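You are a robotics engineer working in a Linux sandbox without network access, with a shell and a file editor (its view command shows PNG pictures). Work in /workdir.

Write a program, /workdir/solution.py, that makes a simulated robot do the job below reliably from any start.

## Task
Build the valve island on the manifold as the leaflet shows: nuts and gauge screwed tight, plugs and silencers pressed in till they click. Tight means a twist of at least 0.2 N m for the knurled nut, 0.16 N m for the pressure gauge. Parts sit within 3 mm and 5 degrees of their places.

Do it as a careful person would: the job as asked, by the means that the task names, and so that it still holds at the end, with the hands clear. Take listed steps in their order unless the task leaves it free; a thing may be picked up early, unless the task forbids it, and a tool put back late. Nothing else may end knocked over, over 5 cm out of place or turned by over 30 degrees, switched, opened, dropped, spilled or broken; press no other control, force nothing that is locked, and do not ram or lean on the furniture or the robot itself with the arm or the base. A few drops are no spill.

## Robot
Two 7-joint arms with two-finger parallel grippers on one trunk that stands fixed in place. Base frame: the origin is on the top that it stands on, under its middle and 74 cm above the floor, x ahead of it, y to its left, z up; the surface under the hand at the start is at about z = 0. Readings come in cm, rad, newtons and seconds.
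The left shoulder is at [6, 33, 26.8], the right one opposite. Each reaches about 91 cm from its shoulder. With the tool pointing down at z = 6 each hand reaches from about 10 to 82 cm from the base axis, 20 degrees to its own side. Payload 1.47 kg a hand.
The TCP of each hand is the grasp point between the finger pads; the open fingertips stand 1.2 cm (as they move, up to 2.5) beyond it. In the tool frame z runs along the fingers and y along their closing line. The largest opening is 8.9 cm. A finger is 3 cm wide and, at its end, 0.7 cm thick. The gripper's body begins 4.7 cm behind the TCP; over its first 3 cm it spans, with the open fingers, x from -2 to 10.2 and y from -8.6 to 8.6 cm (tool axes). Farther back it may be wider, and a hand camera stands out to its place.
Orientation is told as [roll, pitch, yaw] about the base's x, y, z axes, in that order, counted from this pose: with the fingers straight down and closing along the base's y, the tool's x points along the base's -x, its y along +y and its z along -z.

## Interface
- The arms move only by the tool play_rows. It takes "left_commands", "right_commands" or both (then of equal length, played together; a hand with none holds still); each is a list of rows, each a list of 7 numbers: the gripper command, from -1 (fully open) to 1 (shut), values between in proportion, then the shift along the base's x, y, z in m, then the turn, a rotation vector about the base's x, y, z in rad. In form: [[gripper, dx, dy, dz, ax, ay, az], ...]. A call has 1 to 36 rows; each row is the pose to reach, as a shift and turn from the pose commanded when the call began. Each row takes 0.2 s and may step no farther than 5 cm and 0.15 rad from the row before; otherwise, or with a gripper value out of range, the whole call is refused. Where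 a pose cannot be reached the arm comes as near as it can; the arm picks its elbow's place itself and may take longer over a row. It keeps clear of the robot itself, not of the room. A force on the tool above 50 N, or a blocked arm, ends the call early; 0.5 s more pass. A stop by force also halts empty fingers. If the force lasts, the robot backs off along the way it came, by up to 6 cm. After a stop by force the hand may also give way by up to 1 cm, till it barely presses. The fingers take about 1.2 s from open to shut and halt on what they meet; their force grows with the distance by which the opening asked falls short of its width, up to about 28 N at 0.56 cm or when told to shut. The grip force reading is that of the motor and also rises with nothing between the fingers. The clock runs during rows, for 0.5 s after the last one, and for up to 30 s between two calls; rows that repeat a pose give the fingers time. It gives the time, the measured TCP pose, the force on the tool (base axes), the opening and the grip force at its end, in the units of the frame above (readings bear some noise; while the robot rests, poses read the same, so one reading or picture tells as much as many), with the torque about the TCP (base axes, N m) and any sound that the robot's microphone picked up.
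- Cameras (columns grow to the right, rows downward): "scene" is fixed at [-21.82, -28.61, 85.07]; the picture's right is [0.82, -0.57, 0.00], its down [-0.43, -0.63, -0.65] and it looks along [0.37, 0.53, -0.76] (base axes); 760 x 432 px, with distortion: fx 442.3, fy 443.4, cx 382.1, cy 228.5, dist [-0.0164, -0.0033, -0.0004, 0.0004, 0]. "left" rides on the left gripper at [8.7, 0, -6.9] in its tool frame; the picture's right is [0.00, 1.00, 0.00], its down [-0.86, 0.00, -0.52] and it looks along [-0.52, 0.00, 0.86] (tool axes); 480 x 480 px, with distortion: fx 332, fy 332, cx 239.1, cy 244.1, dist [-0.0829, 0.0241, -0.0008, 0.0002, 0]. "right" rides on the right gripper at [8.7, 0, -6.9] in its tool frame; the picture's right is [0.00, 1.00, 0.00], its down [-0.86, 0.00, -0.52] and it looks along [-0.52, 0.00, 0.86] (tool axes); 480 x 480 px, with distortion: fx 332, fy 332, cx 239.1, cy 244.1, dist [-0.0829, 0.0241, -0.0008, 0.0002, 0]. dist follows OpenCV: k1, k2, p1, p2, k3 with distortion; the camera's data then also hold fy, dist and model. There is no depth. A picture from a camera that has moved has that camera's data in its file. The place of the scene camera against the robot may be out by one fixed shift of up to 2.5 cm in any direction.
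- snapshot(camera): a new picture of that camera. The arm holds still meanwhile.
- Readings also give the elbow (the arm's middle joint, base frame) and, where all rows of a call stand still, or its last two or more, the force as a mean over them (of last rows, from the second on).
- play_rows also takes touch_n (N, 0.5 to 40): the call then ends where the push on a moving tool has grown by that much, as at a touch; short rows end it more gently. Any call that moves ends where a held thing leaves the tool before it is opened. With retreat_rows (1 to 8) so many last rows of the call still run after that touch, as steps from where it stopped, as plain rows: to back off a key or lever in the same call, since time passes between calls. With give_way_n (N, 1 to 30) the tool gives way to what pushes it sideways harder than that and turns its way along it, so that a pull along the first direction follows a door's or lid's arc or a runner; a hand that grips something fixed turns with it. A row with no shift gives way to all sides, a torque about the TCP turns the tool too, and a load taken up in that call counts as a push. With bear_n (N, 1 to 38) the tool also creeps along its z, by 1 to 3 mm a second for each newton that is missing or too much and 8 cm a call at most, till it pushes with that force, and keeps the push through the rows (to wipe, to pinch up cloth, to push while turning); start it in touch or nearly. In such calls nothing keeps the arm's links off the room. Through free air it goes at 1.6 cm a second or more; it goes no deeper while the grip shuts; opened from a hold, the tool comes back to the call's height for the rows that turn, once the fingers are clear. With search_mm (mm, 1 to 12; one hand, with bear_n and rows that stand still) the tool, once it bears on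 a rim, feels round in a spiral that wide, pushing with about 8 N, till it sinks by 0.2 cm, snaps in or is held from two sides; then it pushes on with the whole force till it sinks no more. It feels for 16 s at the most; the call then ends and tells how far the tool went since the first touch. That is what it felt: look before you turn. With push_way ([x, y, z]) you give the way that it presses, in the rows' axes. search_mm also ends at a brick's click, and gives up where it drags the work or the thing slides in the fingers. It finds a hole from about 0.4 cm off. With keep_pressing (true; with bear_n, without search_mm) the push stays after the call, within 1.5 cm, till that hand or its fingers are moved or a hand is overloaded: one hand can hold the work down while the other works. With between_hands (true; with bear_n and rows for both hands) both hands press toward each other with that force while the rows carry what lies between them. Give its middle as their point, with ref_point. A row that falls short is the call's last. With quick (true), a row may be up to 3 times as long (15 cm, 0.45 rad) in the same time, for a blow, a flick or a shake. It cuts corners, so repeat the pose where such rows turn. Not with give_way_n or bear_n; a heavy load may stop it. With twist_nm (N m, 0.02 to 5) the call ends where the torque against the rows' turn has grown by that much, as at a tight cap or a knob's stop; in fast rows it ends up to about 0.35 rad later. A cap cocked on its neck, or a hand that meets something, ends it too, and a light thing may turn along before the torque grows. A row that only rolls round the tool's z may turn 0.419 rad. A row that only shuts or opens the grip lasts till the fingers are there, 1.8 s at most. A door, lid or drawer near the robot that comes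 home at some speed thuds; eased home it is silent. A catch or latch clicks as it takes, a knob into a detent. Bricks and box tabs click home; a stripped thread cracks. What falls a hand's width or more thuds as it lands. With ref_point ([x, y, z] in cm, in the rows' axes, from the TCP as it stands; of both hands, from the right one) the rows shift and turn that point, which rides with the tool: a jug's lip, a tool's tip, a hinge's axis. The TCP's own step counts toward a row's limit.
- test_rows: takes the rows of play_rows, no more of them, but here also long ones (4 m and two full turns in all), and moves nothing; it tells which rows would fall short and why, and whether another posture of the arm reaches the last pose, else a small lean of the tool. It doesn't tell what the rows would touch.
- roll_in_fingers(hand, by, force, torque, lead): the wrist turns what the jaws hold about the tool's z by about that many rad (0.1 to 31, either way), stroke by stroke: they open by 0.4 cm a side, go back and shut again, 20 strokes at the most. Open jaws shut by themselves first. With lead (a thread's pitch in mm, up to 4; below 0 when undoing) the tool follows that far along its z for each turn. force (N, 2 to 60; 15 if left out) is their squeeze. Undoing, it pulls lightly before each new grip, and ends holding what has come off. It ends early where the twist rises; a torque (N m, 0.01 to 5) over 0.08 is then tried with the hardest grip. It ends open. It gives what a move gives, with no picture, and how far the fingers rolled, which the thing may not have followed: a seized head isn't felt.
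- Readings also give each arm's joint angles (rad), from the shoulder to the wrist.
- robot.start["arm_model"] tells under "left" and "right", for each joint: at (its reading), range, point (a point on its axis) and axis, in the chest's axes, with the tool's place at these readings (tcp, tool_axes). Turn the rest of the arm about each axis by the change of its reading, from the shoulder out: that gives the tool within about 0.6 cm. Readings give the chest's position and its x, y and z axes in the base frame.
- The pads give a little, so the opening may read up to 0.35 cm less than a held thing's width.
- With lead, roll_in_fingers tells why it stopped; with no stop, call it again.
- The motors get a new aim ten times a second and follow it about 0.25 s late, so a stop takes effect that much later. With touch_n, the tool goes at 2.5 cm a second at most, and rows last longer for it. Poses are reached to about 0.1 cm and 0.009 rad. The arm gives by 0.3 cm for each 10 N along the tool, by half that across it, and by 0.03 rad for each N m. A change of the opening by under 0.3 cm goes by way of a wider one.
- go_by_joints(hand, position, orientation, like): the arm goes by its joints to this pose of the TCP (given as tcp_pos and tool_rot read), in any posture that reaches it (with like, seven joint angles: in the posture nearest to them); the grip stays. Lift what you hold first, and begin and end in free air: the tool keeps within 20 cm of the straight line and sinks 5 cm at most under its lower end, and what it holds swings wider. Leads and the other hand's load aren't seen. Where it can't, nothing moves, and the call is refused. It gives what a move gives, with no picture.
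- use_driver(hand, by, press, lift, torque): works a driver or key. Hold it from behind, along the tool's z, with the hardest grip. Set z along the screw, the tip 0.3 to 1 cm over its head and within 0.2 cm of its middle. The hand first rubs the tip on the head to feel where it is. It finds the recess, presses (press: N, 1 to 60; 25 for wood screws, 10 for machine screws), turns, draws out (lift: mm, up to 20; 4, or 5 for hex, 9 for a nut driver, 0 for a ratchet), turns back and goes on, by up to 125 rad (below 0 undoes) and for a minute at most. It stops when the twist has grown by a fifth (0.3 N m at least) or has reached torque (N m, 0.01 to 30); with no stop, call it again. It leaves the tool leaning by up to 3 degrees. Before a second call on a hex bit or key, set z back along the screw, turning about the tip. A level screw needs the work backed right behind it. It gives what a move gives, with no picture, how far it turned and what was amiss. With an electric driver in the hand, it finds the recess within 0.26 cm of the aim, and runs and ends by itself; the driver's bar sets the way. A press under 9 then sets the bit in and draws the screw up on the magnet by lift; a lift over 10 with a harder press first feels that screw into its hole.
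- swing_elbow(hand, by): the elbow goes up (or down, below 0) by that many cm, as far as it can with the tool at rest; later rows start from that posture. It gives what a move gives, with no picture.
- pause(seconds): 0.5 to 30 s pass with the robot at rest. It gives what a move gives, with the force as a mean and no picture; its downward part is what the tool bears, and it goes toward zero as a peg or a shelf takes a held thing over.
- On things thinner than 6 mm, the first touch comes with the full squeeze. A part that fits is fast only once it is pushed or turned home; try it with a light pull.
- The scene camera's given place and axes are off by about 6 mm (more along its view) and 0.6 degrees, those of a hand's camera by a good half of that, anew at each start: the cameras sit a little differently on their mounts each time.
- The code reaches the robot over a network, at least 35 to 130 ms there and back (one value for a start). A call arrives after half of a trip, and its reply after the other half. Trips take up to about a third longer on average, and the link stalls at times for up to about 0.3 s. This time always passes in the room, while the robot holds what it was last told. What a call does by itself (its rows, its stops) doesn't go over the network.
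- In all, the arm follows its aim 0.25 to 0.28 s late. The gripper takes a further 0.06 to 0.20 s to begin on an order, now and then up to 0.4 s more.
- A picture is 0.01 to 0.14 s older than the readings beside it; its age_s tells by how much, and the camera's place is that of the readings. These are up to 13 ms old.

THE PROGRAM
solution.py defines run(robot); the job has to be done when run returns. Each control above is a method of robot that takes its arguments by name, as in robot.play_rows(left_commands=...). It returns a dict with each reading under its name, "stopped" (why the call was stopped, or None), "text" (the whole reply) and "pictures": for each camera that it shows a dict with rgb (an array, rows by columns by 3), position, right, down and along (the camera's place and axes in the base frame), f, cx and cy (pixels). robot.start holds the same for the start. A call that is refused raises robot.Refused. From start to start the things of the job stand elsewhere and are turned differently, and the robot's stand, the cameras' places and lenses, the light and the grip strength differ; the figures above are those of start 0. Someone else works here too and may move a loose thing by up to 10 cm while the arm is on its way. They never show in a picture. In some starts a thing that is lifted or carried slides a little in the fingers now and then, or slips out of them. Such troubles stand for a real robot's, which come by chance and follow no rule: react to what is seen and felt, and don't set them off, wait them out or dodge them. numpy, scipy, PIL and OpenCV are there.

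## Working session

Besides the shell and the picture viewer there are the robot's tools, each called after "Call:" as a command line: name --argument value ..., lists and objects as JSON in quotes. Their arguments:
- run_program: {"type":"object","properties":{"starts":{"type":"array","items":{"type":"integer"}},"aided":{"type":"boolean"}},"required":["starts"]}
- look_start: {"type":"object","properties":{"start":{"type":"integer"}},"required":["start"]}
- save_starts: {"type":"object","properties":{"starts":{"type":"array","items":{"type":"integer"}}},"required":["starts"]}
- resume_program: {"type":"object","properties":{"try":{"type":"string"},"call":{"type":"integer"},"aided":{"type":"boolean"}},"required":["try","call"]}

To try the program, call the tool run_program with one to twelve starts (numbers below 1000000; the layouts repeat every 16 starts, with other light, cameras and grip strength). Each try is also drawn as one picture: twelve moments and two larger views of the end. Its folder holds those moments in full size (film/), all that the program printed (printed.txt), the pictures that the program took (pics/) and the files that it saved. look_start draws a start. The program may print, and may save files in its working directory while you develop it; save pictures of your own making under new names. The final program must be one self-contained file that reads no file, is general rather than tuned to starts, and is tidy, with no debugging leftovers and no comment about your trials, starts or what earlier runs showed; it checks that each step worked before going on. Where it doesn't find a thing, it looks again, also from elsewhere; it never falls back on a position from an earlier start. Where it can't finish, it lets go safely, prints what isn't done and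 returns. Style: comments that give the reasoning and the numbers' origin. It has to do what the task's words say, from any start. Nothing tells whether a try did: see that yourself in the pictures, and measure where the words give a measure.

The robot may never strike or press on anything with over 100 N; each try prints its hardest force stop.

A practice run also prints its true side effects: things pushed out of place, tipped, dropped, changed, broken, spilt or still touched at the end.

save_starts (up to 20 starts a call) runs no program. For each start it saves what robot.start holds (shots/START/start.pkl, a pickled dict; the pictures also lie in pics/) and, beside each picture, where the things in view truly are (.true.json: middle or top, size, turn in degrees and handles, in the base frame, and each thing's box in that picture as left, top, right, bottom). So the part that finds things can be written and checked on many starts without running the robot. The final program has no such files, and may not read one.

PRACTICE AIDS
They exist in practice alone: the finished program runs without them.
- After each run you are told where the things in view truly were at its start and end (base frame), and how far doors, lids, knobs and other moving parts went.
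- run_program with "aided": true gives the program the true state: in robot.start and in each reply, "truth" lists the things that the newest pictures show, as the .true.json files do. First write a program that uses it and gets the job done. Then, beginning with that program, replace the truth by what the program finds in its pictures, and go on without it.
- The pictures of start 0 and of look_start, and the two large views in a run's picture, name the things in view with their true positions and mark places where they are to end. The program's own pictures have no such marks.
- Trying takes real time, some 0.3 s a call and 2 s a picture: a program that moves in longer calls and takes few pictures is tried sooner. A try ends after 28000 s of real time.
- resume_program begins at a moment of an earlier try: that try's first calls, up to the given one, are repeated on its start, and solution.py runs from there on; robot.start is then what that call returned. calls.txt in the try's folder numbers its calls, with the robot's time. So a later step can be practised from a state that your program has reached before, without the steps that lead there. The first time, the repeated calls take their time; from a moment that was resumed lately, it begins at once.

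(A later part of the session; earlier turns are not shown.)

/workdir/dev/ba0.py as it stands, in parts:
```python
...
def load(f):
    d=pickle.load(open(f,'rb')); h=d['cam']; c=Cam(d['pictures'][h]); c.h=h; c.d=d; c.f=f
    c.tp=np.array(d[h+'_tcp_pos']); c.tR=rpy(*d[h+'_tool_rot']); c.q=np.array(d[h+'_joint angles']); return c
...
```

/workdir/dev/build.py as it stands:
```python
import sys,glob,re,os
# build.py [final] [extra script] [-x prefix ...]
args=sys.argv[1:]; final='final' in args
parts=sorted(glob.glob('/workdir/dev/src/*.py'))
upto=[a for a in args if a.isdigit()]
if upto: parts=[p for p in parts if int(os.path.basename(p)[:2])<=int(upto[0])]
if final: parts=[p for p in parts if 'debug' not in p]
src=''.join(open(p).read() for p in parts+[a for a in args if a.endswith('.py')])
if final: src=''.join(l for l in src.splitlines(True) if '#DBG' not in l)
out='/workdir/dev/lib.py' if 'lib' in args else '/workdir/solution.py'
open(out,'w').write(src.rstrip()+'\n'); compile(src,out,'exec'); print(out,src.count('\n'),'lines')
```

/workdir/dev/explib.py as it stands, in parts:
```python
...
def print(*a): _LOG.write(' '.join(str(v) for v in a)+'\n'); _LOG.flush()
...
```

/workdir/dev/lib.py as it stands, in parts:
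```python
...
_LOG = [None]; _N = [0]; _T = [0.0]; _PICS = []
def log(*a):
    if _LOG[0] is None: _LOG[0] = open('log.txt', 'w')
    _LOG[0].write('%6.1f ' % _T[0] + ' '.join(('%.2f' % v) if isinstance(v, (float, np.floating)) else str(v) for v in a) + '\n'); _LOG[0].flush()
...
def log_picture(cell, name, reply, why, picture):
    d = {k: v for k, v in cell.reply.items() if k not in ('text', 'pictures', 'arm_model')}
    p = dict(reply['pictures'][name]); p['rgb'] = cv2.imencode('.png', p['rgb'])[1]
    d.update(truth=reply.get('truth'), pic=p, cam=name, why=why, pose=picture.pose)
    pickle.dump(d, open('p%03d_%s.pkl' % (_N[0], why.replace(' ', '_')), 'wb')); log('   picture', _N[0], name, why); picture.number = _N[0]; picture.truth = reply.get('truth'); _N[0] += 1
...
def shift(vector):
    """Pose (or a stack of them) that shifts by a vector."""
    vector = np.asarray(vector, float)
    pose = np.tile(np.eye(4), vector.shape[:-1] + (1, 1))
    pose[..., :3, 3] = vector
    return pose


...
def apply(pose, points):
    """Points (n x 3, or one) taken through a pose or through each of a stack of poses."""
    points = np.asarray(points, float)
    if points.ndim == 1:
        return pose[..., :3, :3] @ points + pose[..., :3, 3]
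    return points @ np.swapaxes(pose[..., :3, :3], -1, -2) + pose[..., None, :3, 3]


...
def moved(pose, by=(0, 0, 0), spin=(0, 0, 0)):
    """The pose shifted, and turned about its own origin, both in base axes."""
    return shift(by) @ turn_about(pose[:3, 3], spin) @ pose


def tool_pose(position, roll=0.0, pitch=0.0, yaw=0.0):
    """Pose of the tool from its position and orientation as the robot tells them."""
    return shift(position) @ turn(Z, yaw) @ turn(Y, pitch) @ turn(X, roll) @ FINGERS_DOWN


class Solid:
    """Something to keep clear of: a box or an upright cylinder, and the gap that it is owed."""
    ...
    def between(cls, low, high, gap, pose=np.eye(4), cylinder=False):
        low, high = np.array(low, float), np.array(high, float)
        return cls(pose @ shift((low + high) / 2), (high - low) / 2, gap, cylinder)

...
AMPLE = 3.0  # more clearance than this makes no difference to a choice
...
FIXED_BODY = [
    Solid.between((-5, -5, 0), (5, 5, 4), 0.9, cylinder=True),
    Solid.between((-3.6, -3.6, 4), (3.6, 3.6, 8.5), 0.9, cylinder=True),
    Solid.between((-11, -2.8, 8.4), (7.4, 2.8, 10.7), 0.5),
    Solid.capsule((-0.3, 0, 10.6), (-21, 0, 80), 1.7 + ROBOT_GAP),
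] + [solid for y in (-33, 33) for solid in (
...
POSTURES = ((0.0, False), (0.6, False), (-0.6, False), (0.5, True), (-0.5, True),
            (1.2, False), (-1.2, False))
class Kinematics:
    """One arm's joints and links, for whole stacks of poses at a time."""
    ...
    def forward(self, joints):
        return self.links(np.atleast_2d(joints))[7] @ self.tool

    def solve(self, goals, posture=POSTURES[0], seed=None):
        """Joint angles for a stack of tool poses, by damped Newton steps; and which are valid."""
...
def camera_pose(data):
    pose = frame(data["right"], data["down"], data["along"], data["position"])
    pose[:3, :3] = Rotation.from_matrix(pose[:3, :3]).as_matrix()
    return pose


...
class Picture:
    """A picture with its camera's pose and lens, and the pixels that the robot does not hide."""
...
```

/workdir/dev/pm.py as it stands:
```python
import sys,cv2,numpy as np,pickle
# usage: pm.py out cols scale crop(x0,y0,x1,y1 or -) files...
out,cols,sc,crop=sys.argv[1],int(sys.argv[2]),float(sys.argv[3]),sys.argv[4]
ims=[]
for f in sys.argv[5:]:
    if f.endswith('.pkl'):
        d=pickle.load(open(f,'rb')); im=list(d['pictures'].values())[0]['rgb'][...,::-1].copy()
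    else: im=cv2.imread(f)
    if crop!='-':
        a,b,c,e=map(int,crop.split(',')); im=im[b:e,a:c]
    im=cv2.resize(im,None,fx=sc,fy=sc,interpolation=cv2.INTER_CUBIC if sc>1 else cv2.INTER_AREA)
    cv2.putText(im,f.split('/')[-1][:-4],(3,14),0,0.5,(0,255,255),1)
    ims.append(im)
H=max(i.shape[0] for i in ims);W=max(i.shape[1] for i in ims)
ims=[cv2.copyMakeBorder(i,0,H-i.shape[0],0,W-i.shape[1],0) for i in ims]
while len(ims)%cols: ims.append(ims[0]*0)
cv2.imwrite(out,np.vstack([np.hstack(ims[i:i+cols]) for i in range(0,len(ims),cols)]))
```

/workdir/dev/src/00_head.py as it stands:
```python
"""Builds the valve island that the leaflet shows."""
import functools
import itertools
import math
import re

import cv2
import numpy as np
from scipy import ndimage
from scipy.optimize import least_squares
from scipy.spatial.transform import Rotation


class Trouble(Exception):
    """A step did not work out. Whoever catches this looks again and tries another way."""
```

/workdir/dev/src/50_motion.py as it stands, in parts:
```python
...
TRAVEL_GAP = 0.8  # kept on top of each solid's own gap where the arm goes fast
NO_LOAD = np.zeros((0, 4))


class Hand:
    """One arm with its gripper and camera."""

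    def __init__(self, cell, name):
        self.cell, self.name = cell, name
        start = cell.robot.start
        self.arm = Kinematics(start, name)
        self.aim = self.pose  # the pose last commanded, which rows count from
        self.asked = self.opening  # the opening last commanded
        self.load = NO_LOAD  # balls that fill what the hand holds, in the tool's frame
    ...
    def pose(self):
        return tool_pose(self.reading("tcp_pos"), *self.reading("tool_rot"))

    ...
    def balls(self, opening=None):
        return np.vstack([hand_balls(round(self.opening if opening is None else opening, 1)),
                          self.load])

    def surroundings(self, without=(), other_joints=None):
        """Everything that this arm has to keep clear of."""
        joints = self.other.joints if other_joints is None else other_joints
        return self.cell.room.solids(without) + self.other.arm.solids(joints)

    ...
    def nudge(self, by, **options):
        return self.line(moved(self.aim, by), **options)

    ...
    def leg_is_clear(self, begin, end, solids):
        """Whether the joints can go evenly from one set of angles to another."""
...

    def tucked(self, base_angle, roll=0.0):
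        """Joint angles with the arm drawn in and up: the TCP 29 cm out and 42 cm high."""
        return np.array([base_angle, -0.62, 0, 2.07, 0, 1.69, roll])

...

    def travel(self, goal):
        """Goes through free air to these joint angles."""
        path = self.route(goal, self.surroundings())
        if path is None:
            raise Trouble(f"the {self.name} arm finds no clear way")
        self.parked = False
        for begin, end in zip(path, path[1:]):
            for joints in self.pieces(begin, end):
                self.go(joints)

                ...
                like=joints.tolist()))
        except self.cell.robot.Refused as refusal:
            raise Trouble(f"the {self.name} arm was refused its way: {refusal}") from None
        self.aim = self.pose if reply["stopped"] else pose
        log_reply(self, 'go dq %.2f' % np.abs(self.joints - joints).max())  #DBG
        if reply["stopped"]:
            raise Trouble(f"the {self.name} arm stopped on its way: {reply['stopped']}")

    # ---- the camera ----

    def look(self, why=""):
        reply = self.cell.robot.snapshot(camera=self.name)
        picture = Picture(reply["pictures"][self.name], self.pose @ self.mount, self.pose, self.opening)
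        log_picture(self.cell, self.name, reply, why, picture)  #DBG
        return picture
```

View /workdir/start0/pics/000_scene.png

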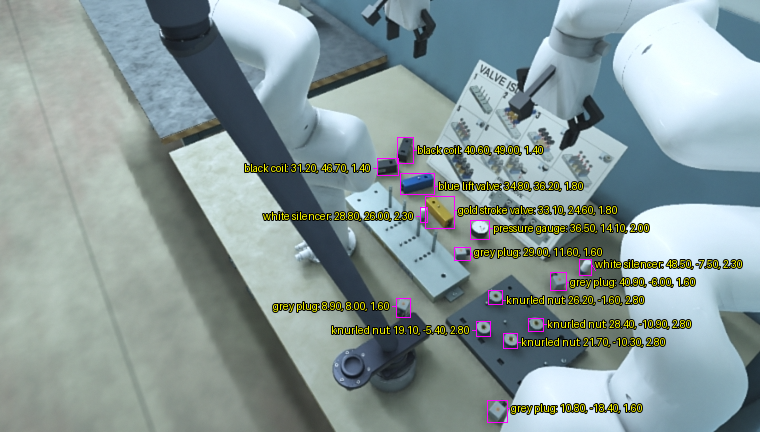

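```bash
cd /workdir; python - <<'EOF'
import re
p='dev/src/50_motion.py'; s=open(p).read()
a=s.index("    def tucked(self"); b=s.index("    def travel(self")
s=s[:a]+'''    @staticmethod
    def tucked(base_angle, roll=0.0, shoulder=-0.62, third=0.0):
        """Joint angles with the arm drawn in and the hand pointing down from about 41 cm."""
        elbow = 1.5 - 0.92 * shoulder
        return np.array([base_angle - third, shoulder, third, elbow, 0, math.pi - shoulder - elbow, roll])

    def route(self, goal, solids):
        """The quickest clear way to the goal: straight, or by way of higher or drawn-in postures.

        Legs are only checked once they lie on the quickest way that is left.
        """
        begin = self.joints
        ends, vias = np.array([begin, goal]), []
        for joints in ends:
            raised = shift([(0, 0, 5), (0, 0, 11), (0, 0, 22)]) @ self.arm.forward(joints)
            found, valid = self.arm.solve(raised, seed=joints)
            vias += list(found[valid])
        bearings = ends[:, 0] + 0.7 * ends[:, 2]
        for part, shoulder, third in itertools.product((0, 0.5, 1), (-0.62, -0.1), (0, 0.6, -0.6)):
            weights = (1 - part, part)
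            vias.append(self.tucked(bearings @ weights, ends[:, 6] @ weights, shoulder, third))
        vias = np.array(vias + [self.tucked(0.0)])
        inside = ((vias > self.arm.limits[:, 0]) & (vias < self.arm.limits[:, 1])).all(1)
        nodes = np.vstack([ends, vias[inside & (self.slack(vias, solids, self.balls()) > TRAVEL_GAP)]])
        costs, clear = 0.7 + effort(nodes[:, None] - nodes), set()
        for _ in range(200):
            before = csgraph.dijkstra(costs, indices=1, return_predecessors=True)[1]
            if before[0] < 0:
                break
            path = [0]
            while path[-1] != 1:
                path.append(before[path[-1]])
            for a, b in zip(path, path[1:]):
                if (a, b) not in clear and not self.leg_is_clear(nodes[a], nodes[b], solids):
                    costs[a, b] = costs[b, a] = np.inf
                    break
                clear.add((a, b))
            else:
                return nodes[path]
        return None

'''+s[b:]
s=s.replace('''class Hand:
    """One arm with''','''def effort(change):
    """Rough cost of a change of the joint angles, in rad of the large joints."""
    return np.linalg.norm(change * (1, 1, 1, 1, 0.6, 0.6, 0.4), axis=-1)


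class Hand:
    """One arm with''')
s=s.replace('''    # ---- the camera ----
''','''    def reach_any(self, goals, costs):
        """Travels to the cheapest of some poses that it can get to, and tells which that is."""
        solids, options = self.surroundings(), []
        for rank, posture in enumerate(POSTURES):
            joints, valid = self.arm.solve(goals, posture)
            index = np.flatnonzero(valid)
            if len(index):
                slack = self.slack(joints[index], solids, self.balls())
                total = costs[index] + 0.5 * min(rank, 2) + effort(joints[index] - self.joints)
                options += [(cost + 0.3 * (AMPLE - room), i, joints[i])
                            for cost, room, i in zip(total, slack, index) if room > TRAVEL_GAP]
        for _, i, joints in sorted(options, key=lambda option: option[0])[:6]:
            if self.route(joints, solids) is not None:
                self.travel(joints)
                return i
        raise Trouble(f"the {self.name} arm can't get there")

    # ---- the camera ----

    def view(self, point, distance, leans=(0, 0.25, -0.25, 0.5, -0.5), why=""):
        """Pictures a point from some distance, with the camera as upright as there is room for."""
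        goals, costs = [], []
        for lean, yaw in itertools.product(leans, np.arange(16) * math.pi / 8):
            tool = tool_pose((0, 0, 0), pitch=CAMERA_DOWN + lean, yaw=yaw)
            goals.append(moved(tool, point - apply(tool @ self.mount, (0, 0, distance))))
            costs.append(5 * abs(lean - leans[0]))
        self.reach_any(np.array(goals), np.array(costs))
        return self.look(why)
''')
s=s.replace('''NO_LOAD = np.zeros((0, 4))
''','''NO_LOAD = np.zeros((0, 4))
CAMERA_DOWN = 0.54  # the tool's pitch at which its camera looks straight down
''')
open(p,'w').write(s)
p='dev/src/00_head.py'; s=open(p).read()
s=s.replace("from scipy.spatial","from scipy.sparse import csgraph\nfrom scipy.spatial")
open(p,'w').write(s)
EOF
cat > dev/c1.py <<'EOF'
class Room:
    def __init__(s): s.right=-46.5; s.far=66
    def solids(s, without=()):
        return FIXED_BODY+[Solid.between((-50,-150,-10),(150,150,14),0.3),Solid.between((38,-60,-10),(150,50,30),0.3),Solid.between((-50,-150,0),(150,s.right,150),0),Solid.between((s.far,-150,0),(150,150,150),0)]
class Cell:
    def __init__(s,robot):
        s.robot=robot; s.reply=robot.start; s.room=Room(); s.hands=[Hand(s,'left'),Hand(s,'right')]
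    def take(s,reply): s.reply=reply; return reply
def run(robot):
    try: run0(robot)
    except Exception: log(traceback.format_exc())
def run0(robot):
    c=Cell(robot); L,R=c.hands
    st=dict(robot.start); pickle.dump(st,open('start.pkl','wb'))
    ext=min(s.low[1] for s in R.arm.solids(R.joints))+1.2
    c.room.right=min(-46.5,ext); log('wall',c.room.right)
    for h in c.hands:
        if h.pose[2,3]<40: h.nudge((0,0,40-h.pose[2,3]),step=4)
    for h in sorted(c.hands,key=lambda h:-h.pose[1,3]*h.arm.side):
        h.travel(h.tucked(-0.8 if h is L else 0.0))
    def view(h,p,d=52):
        try: h.view(np.array([*p,0.]),d,why='over')
        except Trouble as t: log('no view',p,t)
    view(R,(32,-55)); view(R,(40,-25)); view(R,(24,-8)); R.travel(R.tucked(0.0))
    view(L,(24,10)); view(L,(40,25)); view(L,(32,58)); L.travel(L.tucked(-0.8))
    rep=robot.snapshot(camera='scene'); log_picture(c,'scene',rep,'scene',Picture(rep['pictures']['scene'],camera_pose(rep['pictures']['scene'])))
EOF
cat > dev/fake.py <<'EOF'
# a kinematic stand-in for the robot: no physics, blank pictures. For checking plans offline.
import pickle,numpy as np,copy
class Refused(Exception): pass
class Fake:
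    Refused=Refused
    def __init__(s,lib,start):
        s.l=lib; s.start=start; s.r={k:v for k,v in start.items()}; s.K={n:lib.Kinematics(start,n) for n in('left','right')}; s.r['stopped']=None; s.r['text']=''
    def _set(s,h,q,T):
        s.r=dict(s.r); s.r[h+'_joint angles']=list(q); s.r[h+'_tcp_pos']=T[:3,3].copy(); s.r[h+'_tool_rot']=s.l.Rotation.from_matrix((T@s.l.FINGERS_DOWN)[:3,:3]).as_euler('xyz'); s.r['time']+=1
    def go_by_joints(s,hand,position,orientation,like):
        s._set(hand,np.array(like),s.l.tool_pose(position,*orientation)); return s.r
    def play_rows(s,**k):
        for h in('left','right'):
            if h+'_commands' in k:
                row=np.array(k[h+'_commands'][-1]); T=s.l.moved(s.l.tool_pose(s.r[h+'_tcp_pos'],*s.r[h+'_tool_rot']),row[1:4]*100,row[4:])
                q,v=s.K[h].solve(T[None],seed=np.array(s.r[h+'_joint angles'])); s._set(h,q[0],T); s.r[h+'_opening']=(1-row[0])/2*8.9
        return s.r
    def snapshot(s,camera): return {'pictures':s.start['pictures']}
EOF
python dev/build.py lib dev/c1.py; mkdir -p /tmp/f; cd /tmp/f; cat > t.py <<'EOF'
import sys,time; sys.path.insert(0,'/workdir/dev')
import lib,fake,pickle
for k in range(16):
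    lib._LOG[0]=None; t=time.time()
    lib.run(fake.Fake(lib,pickle.load(open('/workdir/shots/%d/start.pkl'%k,'rb'))))
    L=open('log.txt').read(); print(k,'%.1fs'%(time.time()-t),L.count(' go '),[l[6:80] for l in L.split('\n') if 'no view' in l or 'Trouble' in l or 'Error' in l or 'wall' in l])
EOF
python t.py
```

```text
/workdir/dev/lib.py 683 lines
0 0.9s 13 [' wall -46.50']
1 0.7s 10 [' wall -82.04']
2 0.7s 10 [' wall -82.05']
3 0.8s 12 [' wall -46.50']
4 0.7s 11 [' wall -82.02']
5 0.9s 13 [' wall -46.50']
6 0.7s 10 [' wall -61.27']
7 0.7s 11 [' wall -61.57']
8 0.7s 11 [' wall -62.49']
9 0.8s 11 [' wall -81.91']
10 1.0s 11 [' wall -48.33']
11 1.0s 10 [' wall -62.02']
12 1.0s 11 [' wall -82.04']
13 1.2s 13 [' wall -46.50']
14 1.0s 12 [' wall -46.50']
15 0.9s 11 [' wall -82.06']
```

```bash
cd /workdir; python dev/build.py dev/c1.py
```

```text
/workdir/solution.py 683 lines
```

Call:
run_program --starts '[16,17,18,19,20,21,22,23,24,25,26,27]' --aided true

```text
start 16: the program ran to its end; ended at 33 s after 22 calls; force stops 0; side effects: none; picture: runs/015_start16/film.png
truly, at the start (base frame, cm): blue lift valve middle [34.8, 36.2, 1.8], turned -104.0 degrees; black coil middle [31.1, 46.7, 1.4], turned 67.0 degrees; gold stroke valve middle [33.1, 24.6, 1.8], turned -4.0 degrees; black coil middle [15.7, 49.9, 1.4], turned -26.0 degrees; black coil middle [40.6, 49.0, 1.4], turned -51.0 degrees; blue lift valve middle [6.8, 52.1, 1.8], turned -136.0 degrees; black coil middle [28.0, 65.0, 1.4], turned 53.0 degrees; knurled nut middle [26.2, -1.6, 2.8], turned -75.0 degrees; grey plug middle [8.9, 8.0, 1.6], turned -60.0 degrees; knurled nut middle [19.1, -5.4, 2.8], turned -67.0 degrees; grey plug middle [10.8, -18.4,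 1.6], turned 100.0 degrees; knurled nut middle [21.7, -10.3, 2.8], turned -104.0 degrees; grey plug middle [29.0, 11.6, 1.6], turned 61.0 degrees; knurled nut middle [28.4, -10.9, 2.8], turned -122.0 degrees; grey plug middle [40.9, -6.0, 1.6], turned 156.0 degrees; white silencer middle [48.5, -7.4, 2.3], turned 5.0 degrees
truly, at the end (base frame, cm): blue lift valve middle [34.8, 36.2, 1.8], turned -104.0 degrees; black coil middle [31.1, 46.7, 1.4], turned 67.0 degrees; gold stroke valve middle [33.1, 24.6, 1.8], turned -4.0 degrees; black coil middle [15.7, 49.9, 1.4], turned -26.0 degrees; gold stroke valve middle [13.2, 71.2, 1.8], turned 139.0 degrees; black coil middle [40.6, 49.0, 1.4], turned -51.0 degrees; blue lift valve middle [6.8, 52.1, 1.8], turned -136.0 degrees; black coil middle [28.0, 65.0, 1.4], turned 53.0 degrees; knurled nut middle [26.2, -1.6, 2.8], turned -75.0 degrees; grey plug middle [8.9, 8.0, 1.6], turned -60.0 degrees; knurled nut middle [19.1, -5.4, 2.8], turned -67.0 degrees; grey plug middle [10.8, -18.4, 1.6], turned 100.0 degrees; knurled nut middle [21.7, -10.3, 2.8], turned -104.0 degrees; grey plug middle [29.0, 11.6, 1.6], turned 61.0 degrees; knurled nut middle [28.4, -10.9, 2.8], turned -122.0 degrees; grey plug middle [40.9, -6.0, 1.6], turned 156.0 degrees

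start 17: the program ran to its end; ended at 25 s after 19 calls; force stops 0; side effects: none; picture: runs/015_start17/film.png
truly, at the start (base frame, cm): blue lift valve middle [38.5, -16.0, 1.8], turned 159.0 degrees; black coil middle [35.6, 0.2, 1.4], turned -151.0 degrees; gold stroke valve middle [30.9, 23.5, 1.8], turned -88.0 degrees; black coil middle [42.1, 10.5, 1.4], turned -40.0 degrees; gold stroke valve middle [29.4, 32.8, 1.8], turned -37.0 degrees; black coil middle [49.3, 20.0, 1.4], turned 110.0 degrees; blue lift valve middle [8.8, -7.0, 1.8], turned 164.0 degrees; black coil middle [28.1, 11.4, 1.4], turned 107.0 degrees; knurled nut middle [35.7, -49.9, 2.8], turned -102.0 degrees; grey plug middle [20.1, -67.3, 1.6], turned 166.0 degrees; knurled nut middle [24.2, -53.5, 2.8], turned -100.0 degrees; knurled nut middle [29.5, -55.1, 2.8], turned -113.0 degrees; grey plug middle [38.6, -39.8, 1.6], turned -21.0 degrees; knurled nut middle [35.3, -55.6, 2.8], turned -81.0 degrees; grey plug middle [41.0, -63.2, 1.6], turned -97.0 degrees; white silencer middle [30.5, -42.6, 2.3], turned 178.0 degrees
truly, at the end (base frame, cm): blue lift valve middle [38.5, -16.0, 1.8], turned 159.0 degrees; black coil middle [35.6, 0.2, 1.4], turned -151.0 degrees; gold stroke valve middle [30.9, 23.5, 1.8], turned -88.0 degrees; black coil middle [42.1, 10.5, 1.4], turned -40.0 degrees; gold stroke valve middle [29.4, 32.8, 1.8], turned -37.0 degrees; black coil middle [49.3, 20.0, 1.4], turned 110.0 degrees; blue lift valve middle [8.8, -7.0, 1.8], turned 164.0 degrees; black coil middle [28.1, 11.4, 1.4], turned 107.0 degrees; knurled nut middle [35.7, -49.9, 2.8], turned -102.0 degrees; grey plug middle [20.1, -67.3, 1.6], turned 166.0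 degrees; knurled nut middle [24.2, -53.5, 2.8], turned -100.0 degrees; grey plug middle [18.6, -15.3, 1.1], turned -168.0 degrees; knurled nut middle [29.5, -55.1, 2.8], turned -113.0 degrees; grey plug middle [38.6, -39.8, 1.6], turned -21.0 degrees; knurled nut middle [35.3, -55.6, 2.8], turned -81.0 degrees; grey plug middle [41.0, -63.2, 1.6], turned -97.0 degrees

start 18: the program ran to its end; ended at 25 s after 20 calls; force stops 0; side effects: none; picture: runs/015_start18/film.png
truly, at the start (base frame, cm): blue lift valve middle [40.9, 2.6, 1.8], turned 91.0 degrees; black coil middle [11.7, -5.4, 1.4], turned -60.0 degrees; black coil middle [41.4, -17.7, 1.4], turned -89.0 degrees; gold stroke valve middle [4.6, 12.5, 1.8], turned -176.0 degrees; black coil middle [18.4, 24.7, 1.4], turned 133.0 degrees; blue lift valve middle [50.6, 8.5, 1.8], turned -2.0 degrees; black coil middle [30.3, 33.4, 1.4], turned -93.0 degrees; knurled nut middle [34.7, -49.4, 2.8], turned -95.0 degrees; grey plug middle [41.9, -48.4, 1.8], turned -21.0 degrees; knurled nut middle [28.3, -49.7, 2.8], turned -92.0 degrees; grey plug middle [13.3, -48.6, 1.6], turned 175.0 degrees; knurled nut middle [27.4, -57.4, 2.8], turned -56.0 degrees; grey plug middle [17.7, -68.9, 1.6], turned 85.0 degrees; knurled nut middle [23.2, -49.9, 2.8], turned -93.0 degrees; grey plug middle [40.9, -39.8, 1.6], turned 99.0 degrees; white silencer middle [19.0, -57.5, 2.3], turned -23.0 degrees
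truly, at the end (base frame, cm): blue lift valve middle [40.9, 2.6, 1.8], turned 91.0 degrees; black coil middle [11.7, -5.4, 1.4], turned -60.0 degrees; gold stroke valve middle [10.3, -19.4, 1.8], turned -13.0 degrees; black coil middle [41.4, -17.7, 1.4], turned -89.0 degrees; gold stroke valve middle [4.6, 12.5, 1.8], turned -176.0 degrees; black coil middle [18.4, 24.7, 1.4], turned 133.0 degrees; blue lift valve middle [50.6, 8.5, 1.8], turned -2.0 degrees; black coil middle [30.3, 33.4, 1.4], turned -93.0 degrees; knurled nut middle [34.7, -49.4, 2.8], turned -95.0 degrees; grey plug middle [41.9, -48.4, 1.8], turned -21.0 degrees; knurled nut middle [28.3, -49.7, 2.8], turned -92.0 degrees; grey plug middle [13.3, -48.6, 1.6], turned 175.0 degrees; knurled nut middle [27.4, -57.4, 2.8], turned -56.0 degrees; grey plug middle [17.7, -68.9, 1.6], turned 85.0 degrees; knurled nut middle [23.2, -49.9, 2.8], turned -93.0 degrees; grey plug middle [40.9, -39.8, 1.6], turned 99.0 degrees

start 19: the program ran to its end; ended at 32 s after 22 calls; force stops 0; side effects: none; picture: runs/015_start19/film.png
truly, at the start (base frame, cm): blue lift valve middle [38.4, 54.1, 1.8], turned 23.0 degrees; gold stroke valve middle [39.5, 37.5, 1.8], turned 25.0 degrees; black coil middle [24.5, 42.2, 1.4], turned 163.0 degrees; gold stroke valve middle [18.7, 58.9, 1.8], turned 82.0 degrees; black coil middle [36.7, 70.5, 1.4], turned -148.0 degrees; blue lift valve middle [49.0, 42.2, 1.8], turned -77.0 degrees; black coil middle [54.0, 58.6, 1.4], turned -119.0 degrees; knurled nut middle [37.0, -1.1, 2.8], turned -85.0 degrees; grey plug middle [48.5, -2.5, 1.6], turned -150.0 degrees; knurled nut middle [39.7, -9.8, 2.8], turned -73.0 degrees; grey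 plug middle [43.6, 17.1, 1.6], turned -33.0 degrees; knurled nut middle [31.7, -3.9, 2.8], turned -105.0 degrees; grey plug middle [40.2, 11.0, 1.6], turned -82.0 degrees; knurled nut middle [34.6, -14.1, 2.8], turned -78.0 degrees; grey plug middle [23.0, -3.2, 1.6], turned 163.0 degrees; white silencer middle [22.1, 7.0, 2.3], turned 158.0 degrees
truly, at the end (base frame, cm): blue lift valve middle [38.4, 54.1, 1.8], turned 23.0 degrees; black coil middle [17.4, 26.1, 1.4], turned -60.0 degrees; gold stroke valve middle [39.5, 37.5, 1.8], turned 25.0 degrees; black coil middle [24.5, 42.2, 1.4], turned 163.0 degrees; gold stroke valve middle [18.7, 58.9, 1.8], turned 82.0 degrees; black coil middle [36.7, 70.5, 1.4], turned -148.0 degrees; blue lift valve middle [49.0, 42.2, 1.8], turned -77.0 degrees; black coil middle [54.0, 58.6, 1.4], turned -119.0 degrees; knurled nut middle [37.0, -1.1, 2.8], turned -85.0 degrees; grey plug middle [48.5, -2.5, 1.6], turned -150.0 degrees; knurled nut middle [39.7, -9.8, 2.8], turned -73.0 degrees; grey plug middle [43.6, 17.1, 1.6], turned -33.0 degrees; knurled nut middle [31.7, -3.9, 2.8], turned -105.0 degrees; grey plug middle [40.2, 11.0, 1.6], turned -82.0 degrees; knurled nut middle [34.6, -14.1, 2.8], turned -78.0 degrees; grey plug middle [23.0, -3.2, 1.6], turned 163.0 degrees

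start 20: the program ran to its end; ended at 25 s after 20 calls; force stops 0; side effects: none; picture: runs/015_start20/film.png
truly, at the start (base frame, cm): blue lift valve middle [46.9, 29.2, 1.8], turned -170.0 degrees; black coil middle [36.4, -3.0, 1.4], turned -148.0 degrees; black coil middle [24.8, 5.1, 1.4], turned -84.0 degrees; gold stroke valve middle [14.4, 7.0, 1.8], turned 87.0 degrees; black coil middle [55.0, 10.8, 1.4], turned 140.0 degrees; blue lift valve middle [2.0, 11.9, 1.8], turned 94.0 degrees; black coil middle [32.4, 28.7, 1.4], turned -133.0 degrees; knurled nut middle [24.3, -47.5, 2.8], turned -100.0 degrees; grey plug middle [13.3, -45.4, 1.6], turned 25.0 degrees; knurled nut middle [28.7, -50.2, 2.8], turned -100.0 degrees; grey plug middle [14.3, -50.8, 1.6], turned -117.0 degrees; knurled nut middle [24.3, -60.2, 2.8], turned -70.0 degrees; grey plug middle [42.8, -50.5, 1.6], turned -172.0 degrees; knurled nut middle [23.4, -54.7, 2.8], turned -76.0 degrees; grey plug middle [31.2, -41.5, 1.6], turned 83.0 degrees; white silencer middle [41.4, -23.5, 2.3], turned 116.0 degrees
truly, at the end (base frame, cm): blue lift valve middle [46.9, 29.2, 1.8], turned -170.0 degrees; black coil middle [36.4, -3.0, 1.4], turned -148.0 degrees; gold stroke valve middle [12.4, -6.5, 1.8], turned 120.0 degrees; black coil middle [24.8, 5.1, 1.4], turned -84.0 degrees; gold stroke valve middle [14.4, 7.0, 1.8], turned 87.0 degrees; black coil middle [55.0, 10.8, 1.4], turned 140.0 degrees; blue lift valve middle [2.0, 11.9, 1.8], turned 94.0 degrees; black coil middle [32.4, 28.7, 1.4], turned -133.0 degrees; knurled nut middle [24.3, -47.5, 2.8], turned -100.0 degrees; grey plug middle [13.3, -45.4, 1.6], turned 25.0 degrees; knurled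 nut middle [28.7, -50.2, 2.8], turned -100.0 degrees; grey plug middle [14.3, -50.8, 1.6], turned -117.0 degrees; knurled nut middle [24.3, -60.2, 2.8], turned -70.0 degrees; grey plug middle [42.8, -50.5, 1.6], turned -172.0 degrees; knurled nut middle [23.4, -54.7, 2.8], turned -76.0 degrees; grey plug middle [31.2, -41.5, 1.6], turned 83.0 degrees

start 21: the program ran to its end; ended at 34 s after 22 calls; force stops 0; side effects: none; picture: runs/015_start21/film.png
truly, at the start (base frame, cm): blue lift valve middle [40.2, 52.2, 1.8], turned -54.0 degrees; black coil middle [41.2, 41.0, 1.4], turned -14.0 degrees; black coil middle [42.6, 26.0, 1.4], turned 62.0 degrees; gold stroke valve middle [62.6, 46.9, 1.8], turned -180.0 degrees; black coil middle [50.4, 64.2, 1.4], turned -58.0 degrees; blue lift valve middle [28.3, 70.1, 1.8], turned 153.0 degrees; black coil middle [19.3, 42.8, 1.4], turned 176.0 degrees; knurled nut middle [37.7, -2.2, 2.8], turned -91.0 degrees; knurled nut middle [36.6, -6.7, 2.8], turned -94.0 degrees; grey plug middle [28.5, -24.6, 1.6], turned -103.0 degrees; knurled nut middle [31.9, -6.2, 2.8], turned -109.0 degrees; grey plug middle [46.9, -20.4, 1.6], turned -119.0 degrees; knurled nut middle [35.6, -15.8, 2.8], turned -97.0 degrees; grey plug middle [22.5, -16.5, 1.1], turned -112.0 degrees; white silencer middle [33.9, -24.1, 2.3], turned 10.0 degrees; white silencer middle [43.0, 16.1, 2.3], turned -142.0 degrees
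truly, at the end (base frame, cm): blue lift valve middle [40.2, 52.2, 1.8], turned -54.0 degrees; black coil middle [41.2, 41.0, 1.4], turned -14.0 degrees; gold stroke valve middle [11.4, 54.3, 1.8], turned -127.0 degrees; black coil middle [42.6, 26.0, 1.4], turned 62.0 degrees; gold stroke valve middle [62.6, 46.9, 1.8], turned -180.0 degrees; black coil middle [50.4, 64.2, 1.4], turned -58.0 degrees; blue lift valve middle [28.3, 70.1, 1.8], turned 153.0 degrees; black coil middle [19.3, 42.8, 1.4], turned 176.0 degrees; knurled nut middle [37.7, -2.2, 2.8], turned -91.0 degrees; grey plug middle [17.8, 30.2, 1.6], turned 49.0 degrees; knurled nut middle [36.6, -6.7, 2.8], turned -94.0 degrees; grey plug middle [28.5, -24.6, 1.6], turned -103.0 degrees; knurled nut middle [31.9, -6.2, 2.8], turned -109.0 degrees; grey plug middle [46.9, -20.4, 1.6], turned -119.0 degrees; knurled nut middle [35.6, -15.8, 2.8], turned -97.0 degrees; grey plug middle [22.5, -16.5, 1.1], turned -112.0 degrees

start 22: the program ran to its end; ended at 27 s after 19 calls; force stops 0; side effects: none; picture: runs/015_start22/film.png
truly, at the start (base frame, cm): blue lift valve middle [34.3, 36.5, 1.8], turned 76.0 degrees; black coil middle [31.5, 13.2, 1.4], turned 1.0 degrees; gold stroke valve middle [15.1, -4.1, 1.8], turned 14.0 degrees; black coil middle [41.6, 2.6, 1.4], turned 174.0 degrees; gold stroke valve middle [6.5, 18.2, 1.8], turned -173.0 degrees; black coil middle [18.1, 14.3, 1.4], turned 48.0 degrees; blue lift valve middle [8.9, 6.8, 1.8], turned -170.0 degrees; black coil middle [56.1, 4.3, 1.4], turned -112.0 degrees; knurled nut middle [24.2, -37.1, 2.8], turned -93.0 degrees; grey plug middle [12.6, -14.4, 1.6], turned -96.0 degrees; knurled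 nut middle [33.8, -42.8, 2.8], turned -81.0 degrees; grey plug middle [33.3, -27.3, 1.6], turned -86.0 degrees; knurled nut middle [30.4, -48.2, 2.8], turned -99.0 degrees; grey plug middle [42.2, -49.2, 1.6], turned 65.0 degrees; knurled nut middle [27.8, -42.6, 2.8], turned -93.0 degrees; grey plug middle [42.2, -41.6, 1.1], turned 106.0 degrees
truly, at the end (base frame, cm): blue lift valve middle [34.3, 36.5, 1.8], turned 76.0 degrees; black coil middle [31.5, 13.2, 1.4], turned 1.0 degrees; gold stroke valve middle [15.1, -4.1, 1.8], turned 14.0 degrees; black coil middle [41.6, 2.6, 1.4], turned 174.0 degrees; gold stroke valve middle [6.5, 18.2, 1.8], turned -173.0 degrees; black coil middle [18.1, 14.3, 1.4], turned 48.0 degrees; blue lift valve middle [8.9, 6.8, 1.8], turned -170.0 degrees; black coil middle [56.1, 4.3, 1.4], turned -112.0 degrees; knurled nut middle [24.2, -37.1, 2.8], turned -93.0 degrees; grey plug middle [12.6, -14.4, 1.6], turned -96.0 degrees; knurled nut middle [33.8, -42.8, 2.8], turned -81.0 degrees; grey plug middle [33.3, -27.3, 1.6], turned -86.0 degrees; knurled nut middle [30.4, -48.2, 2.8], turned -99.0 degrees; grey plug middle [42.2, -49.2, 1.6], turned 65.0 degrees; knurled nut middle [27.8, -42.6, 2.8], turned -93.0 degrees; grey plug middle [42.2, -41.6, 1.1], turned 106.0 degrees

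start 23: the program ran to its end; ended at 28 s after 20 calls; force stops 0; side effects: none; picture: runs/015_start23/film.png
truly, at the start (base frame, cm): blue lift valve middle [41.5, -7.0, 1.8], turned -66.0 degrees; black coil middle [39.1, 3.7, 1.4], turned -85.0 degrees; gold stroke valve middle [27.2, 21.2, 1.8], turned 27.0 degrees; black coil middle [21.0, 37.0, 1.4], turned -55.0 degrees; gold stroke valve middle [8.6, 7.9, 1.8], turned 122.0 degrees; black coil middle [42.0, 14.2, 1.4], turned 16.0 degrees; blue lift valve middle [11.6, 16.9, 1.8], turned -55.0 degrees; black coil middle [40.4, 27.7, 1.4], turned -1.0 degrees; knurled nut middle [24.2, -35.7, 2.8], turned -87.0 degrees; grey plug middle [42.5, -50.4, 1.6], turned -84.0 degrees; knurled nut middle [24.2, -46.8, 2.8], turned -91.0 degrees; grey plug middle [32.8, -58.7, 1.8], turned 171.0 degrees; knurled nut middle [29.5, -43.7, 2.8], turned -116.0 degrees; grey plug middle [15.1, -49.0, 1.6], turned 130.0 degrees; knurled nut middle [35.8, -49.1, 2.8], turned -58.0 degrees; grey plug middle [33.9, -27.5, 1.6], turned -63.0 degrees
truly, at the end (base frame, cm): blue lift valve middle [41.5, -7.0, 1.8], turned -66.0 degrees; black coil middle [39.1, 3.7, 1.4], turned -85.0 degrees; gold stroke valve middle [27.2, 21.2, 1.8], turned 27.0 degrees; black coil middle [21.0, 37.0, 1.4], turned -55.0 degrees; gold stroke valve middle [8.6, 7.9, 1.8], turned 122.0 degrees; black coil middle [42.0, 14.2, 1.4], turned 16.0 degrees; blue lift valve middle [11.6, 16.9, 1.8], turned -55.0 degrees; black coil middle [40.4, 27.7, 1.4], turned -1.0 degrees; knurled nut middle [24.2, -35.7, 2.8], turned -87.0 degrees; grey plug middle [42.5, -50.4, 1.6], turned -84.0 degrees; knurled nut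 middle [24.2, -46.8, 2.8], turned -91.0 degrees; grey plug middle [32.8, -58.7, 1.8], turned 171.0 degrees; knurled nut middle [29.5, -43.7, 2.8], turned -116.0 degrees; grey plug middle [15.1, -49.0, 1.6], turned 130.0 degrees; knurled nut middle [35.8, -49.1, 2.8], turned -58.0 degrees; grey plug middle [33.9, -27.5, 1.6], turned -63.0 degrees

start 24: the program ran to its end; ended at 25 s after 19 calls; force stops 0; side effects: none; picture: runs/015_start24/film.png
truly, at the start (base frame, cm): blue lift valve middle [43.7, 30.2, 1.8], turned -35.0 degrees; black coil middle [8.1, -8.7, 1.4], turned 76.0 degrees; gold stroke valve middle [38.4, -12.6, 1.8], turned -146.0 degrees; black coil middle [32.3, 12.2, 1.4], turned 85.0 degrees; gold stroke valve middle [35.8, 37.4, 1.8], turned -13.0 degrees; black coil middle [14.7, 7.3, 1.4], turned 31.0 degrees; blue lift valve middle [36.6, 1.9, 1.8], turned -15.0 degrees; black coil middle [11.7, 24.3, 1.4], turned -59.0 degrees; knurled nut middle [31.9, -42.0, 2.8], turned -94.0 degrees; grey plug middle [33.1, -28.2, 1.6], turned -98.0 degrees; knurled nut middle [33.6, -47.4, 2.8], turned -105.0 degrees; grey plug middle [45.8, -58.3, 1.6], turned 99.0 degrees; knurled nut middle [26.1, -47.6, 2.8], turned -102.0 degrees; grey plug middle [15.7, -44.1, 1.6], turned 140.0 degrees; knurled nut middle [26.5, -52.6, 2.8], turned -111.0 degrees; grey plug middle [18.3, -60.7, 1.6], turned -126.0 degrees
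truly, at the end (base frame, cm): blue lift valve middle [43.7, 30.2, 1.8], turned -35.0 degrees; black coil middle [8.1, -8.7, 1.4], turned 76.0 degrees; gold stroke valve middle [38.4, -12.6, 1.8], turned -146.0 degrees; black coil middle [32.3, 12.2, 1.4], turned 85.0 degrees; gold stroke valve middle [35.8, 37.4, 1.8], turned -13.0 degrees; black coil middle [14.7, 7.3, 1.4], turned 31.0 degrees; blue lift valve middle [36.6, 1.9, 1.8], turned -15.0 degrees; black coil middle [11.7, 24.3, 1.4], turned -59.0 degrees; knurled nut middle [31.9, -42.0, 2.8], turned -94.0 degrees; grey plug middle [33.1, -28.2, 1.6], turned -98.0 degrees; knurled nut middle [33.6, -47.4, 2.8], turned -105.0 degrees; grey plug middle [45.8, -58.3, 1.6], turned 99.0 degrees; knurled nut middle [26.1, -47.6, 2.8], turned -102.0 degrees; grey plug middle [15.7, -44.1, 1.6], turned 140.0 degrees; knurled nut middle [26.5, -52.6, 2.8], turned -111.0 degrees; grey plug middle [18.3, -60.7, 1.6], turned -126.0 degrees

start 25: the program ran to its end; ended at 25 s after 19 calls; force stops 0; side effects: none; picture: runs/015_start25/film.png
truly, at the start (base frame, cm): blue lift valve middle [36.4, -1.2, 1.8], turned 120.0 degrees; black coil middle [5.5, 18.3, 1.4], turned 130.0 degrees; gold stroke valve middle [45.7, 13.9, 1.8], turned -58.0 degrees; black coil middle [23.1, 14.9, 1.4], turned -21.0 degrees; gold stroke valve middle [23.6, 44.7, 1.8], turned 49.0 degrees; black coil middle [37.2, 35.1, 1.4], turned -89.0 degrees; blue lift valve middle [33.3, 13.5, 1.8], turned 67.0 degrees; black coil middle [34.8, 24.0, 1.4], turned -139.0 degrees; knurled nut middle [20.1, -36.3, 2.8], turned -96.0 degrees; grey plug middle [11.1, -52.9, 1.6], turned -168.0 degrees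; knurled nut middle [28.3, -38.9, 2.8], turned -74.0 degrees; grey plug middle [30.6, -23.8, 1.6], turned -141.0 degrees; knurled nut middle [19.8, -45.8, 2.8], turned -64.0 degrees; grey plug middle [10.2, -46.7, 1.6], turned 36.0 degrees; knurled nut middle [28.1, -46.5, 2.8], turned -71.0 degrees; grey plug middle [39.5, -52.6, 1.6], turned -43.0 degrees
truly, at the end (base frame, cm): blue lift valve middle [36.4, -1.2, 1.8], turned 120.0 degrees; black coil middle [5.5, 18.3, 1.4], turned 130.0 degrees; gold stroke valve middle [45.7, 13.9, 1.8], turned -58.0 degrees; black coil middle [23.1, 14.9, 1.4], turned -21.0 degrees; gold stroke valve middle [23.6, 44.7, 1.8], turned 49.0 degrees; black coil middle [37.2, 35.1, 1.4], turned -89.0 degrees; blue lift valve middle [33.3, 13.5, 1.8], turned 67.0 degrees; black coil middle [34.8, 24.0, 1.4], turned -139.0 degrees; knurled nut middle [20.1, -36.3, 2.8], turned -96.0 degrees; grey plug middle [11.1, -52.9, 1.6], turned -168.0 degrees; knurled nut middle [28.3, -38.9, 2.8], turned -74.0 degrees; grey plug middle [30.6, -23.8, 1.6], turned -141.0 degrees; knurled nut middle [19.8, -45.8, 2.8], turned -64.0 degrees; grey plug middle [10.2, -46.7, 1.6], turned 36.0 degrees; knurled nut middle [28.1, -46.5, 2.8], turned -71.0 degrees; grey plug middle [39.5, -52.6, 1.6], turned -43.0 degrees

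start 26: the program ran to its end; ended at 34 s after 22 calls; force stops 0; side effects: none; picture: runs/015_start26/film.png
truly, at the start (base frame, cm): blue lift valve middle [20.0, 32.1, 1.8], turned 85.0 degrees; black coil middle [6.7, 9.2, 1.4], turned 101.0 degrees; gold stroke valve middle [44.3, 55.3, 1.8], turned 67.0 degrees; black coil middle [24.8, 60.5, 1.4], turned 2.0 degrees; gold stroke valve middle [7.4, 53.1, 1.8], turned 152.0 degrees; black coil middle [39.6, 42.8, 1.4], turned 76.0 degrees; blue lift valve middle [10.5, 24.5, 1.8], turned -76.0 degrees; black coil middle [30.8, 36.3, 1.4], turned 173.0 degrees; knurled nut middle [29.6, -22.0, 2.8], turned -88.0 degrees; grey plug middle [9.0, -19.4, 1.8], turned 94.0 degrees; knurled nut middle [21.0, -22.3, 2.8], turned -87.0 degrees; knurled nut middle [21.5, -30.5, 2.8], turned -54.0 degrees; grey plug middle [40.1, -29.5, 1.6], turned 135.0 degrees; knurled nut middle [26.1, -35.5, 2.8], turned -79.0 degrees; grey plug middle [30.6, -45.8, 1.6], turned 36.0 degrees; white silencer middle [33.3, -10.0, 2.3], turned 33.0 degrees
truly, at the end (base frame, cm): blue lift valve middle [20.0, 32.1, 1.8], turned 85.0 degrees; black coil middle [6.7, 9.2, 1.4], turned 101.0 degrees; gold stroke valve middle [44.3, 55.3, 1.8], turned 67.0 degrees; black coil middle [24.8, 60.5, 1.4], turned 2.0 degrees; gold stroke valve middle [7.4, 53.1, 1.8], turned 152.0 degrees; black coil middle [39.6, 42.8, 1.4], turned 76.0 degrees; blue lift valve middle [10.5, 24.5, 1.8], turned -76.0 degrees; black coil middle [30.8, 36.3, 1.4], turned 173.0 degrees; knurled nut middle [29.6, -22.0, 2.8], turned -88.0 degrees; grey plug middle [9.0, -19.4, 1.8], turned 94.0 degrees; knurled nut middle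 [21.0, -22.3, 2.8], turned -87.0 degrees; grey plug middle [9.0, -8.7, 1.6], turned 93.0 degrees; knurled nut middle [21.5, -30.5, 2.8], turned -54.0 degrees; grey plug middle [40.1, -29.5, 1.6], turned 135.0 degrees; knurled nut middle [26.1, -35.5, 2.8], turned -79.0 degrees; grey plug middle [30.6, -45.8, 1.6], turned 36.0 degrees

start 27: the program ran to its end; ended at 26 s after 20 calls; force stops 0; side effects: none; picture: runs/015_start27/film.png
truly, at the start (base frame, cm): blue lift valve middle [36.3, 17.7, 1.8], turned -169.0 degrees; black coil middle [27.5, 11.5, 1.4], turned 68.0 degrees; gold stroke valve middle [38.7, -5.1, 1.8], turned -127.0 degrees; black coil middle [40.2, -15.6, 1.4], turned 79.0 degrees; gold stroke valve middle [13.9, 23.1, 1.8], turned -139.0 degrees; black coil middle [49.8, 21.7, 1.4], turned 64.0 degrees; blue lift valve middle [34.4, 30.1, 1.8], turned -124.0 degrees; black coil middle [15.8, 13.3, 1.4], turned 30.0 degrees; knurled nut middle [35.8, -44.4, 2.8], turned -93.0 degrees; grey plug middle [14.0, -17.6, 1.6], turned -12.0 degrees; knurled nut middle [29.0, -46.8, 2.8], turned -69.0 degrees; grey plug middle [43.0, -50.0, 1.6], turned 84.0 degrees; knurled nut middle [32.4, -52.5, 2.8], turned -81.0 degrees; grey plug middle [45.9, -57.2, 1.6], turned 121.0 degrees; white silencer middle [42.9, -39.1, 2.3], turned -125.0 degrees; white silencer middle [41.1, -29.4, 2.3], turned -106.0 degrees
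truly, at the end (base frame, cm): blue lift valve middle [36.3, 17.7, 1.8], turned -169.0 degrees; black coil middle [27.5, 11.5, 1.4], turned 68.0 degrees; gold stroke valve middle [38.7, -5.1, 1.8], turned -127.0 degrees; black coil middle [40.2, -15.6, 1.4], turned 79.0 degrees; gold stroke valve middle [13.9, 23.1, 1.8], turned -139.0 degrees; black coil middle [49.8, 21.7, 1.4], turned 64.0 degrees; blue lift valve middle [34.4, 30.1, 1.8], turned -124.0 degrees; black coil middle [15.8, 13.3, 1.4], turned 30.0 degrees; knurled nut middle [35.8, -44.4, 2.8], turned -93.0 degrees; grey plug middle [14.0, -17.6, 1.6], turned -12.0 degrees; knurled nut middle [29.0, -46.8, 2.8], turned -69.0 degrees; grey plug middle [43.0, -50.0, 1.6], turned 84.0 degrees; knurled nut middle [32.4, -52.5, 2.8], turned -81.0 degrees; grey plug middle [45.9, -57.2, 1.6], turned 121.0 degrees; knurled nut middle [24.4, -57.1, 2.8], turned -105.0 degrees; grey plug middle [16.9, -49.7, 1.6], turned -21.0 degrees
```

```bash
cd /workdir; python - <<'EOF'
s=open('dev/pm.py').read()
s=s.replace("im=list(d['pictures'].values())[0]['rgb'][...,::-1].copy()","im=(cv2.imdecode(d['pic']['rgb'],1) if 'pic' in d else list(d['pictures'].values())[0]['rgb'])[...,::-1].copy()")
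s=s.replace("f.split('/')[-1][:-4]","'/'.join(f.split('/')[-2:])[4:-4]")
open('dev/pm.py','w').write(s)
EOF
grep -l -E "Trouble|no view|Error" runs/015*/log.txt; python dev/pm.py /tmp/a.png 6 0.66 - runs/015_start{16,17,19}/p00[0-5]*.pkl
```

```text
(no output)
```

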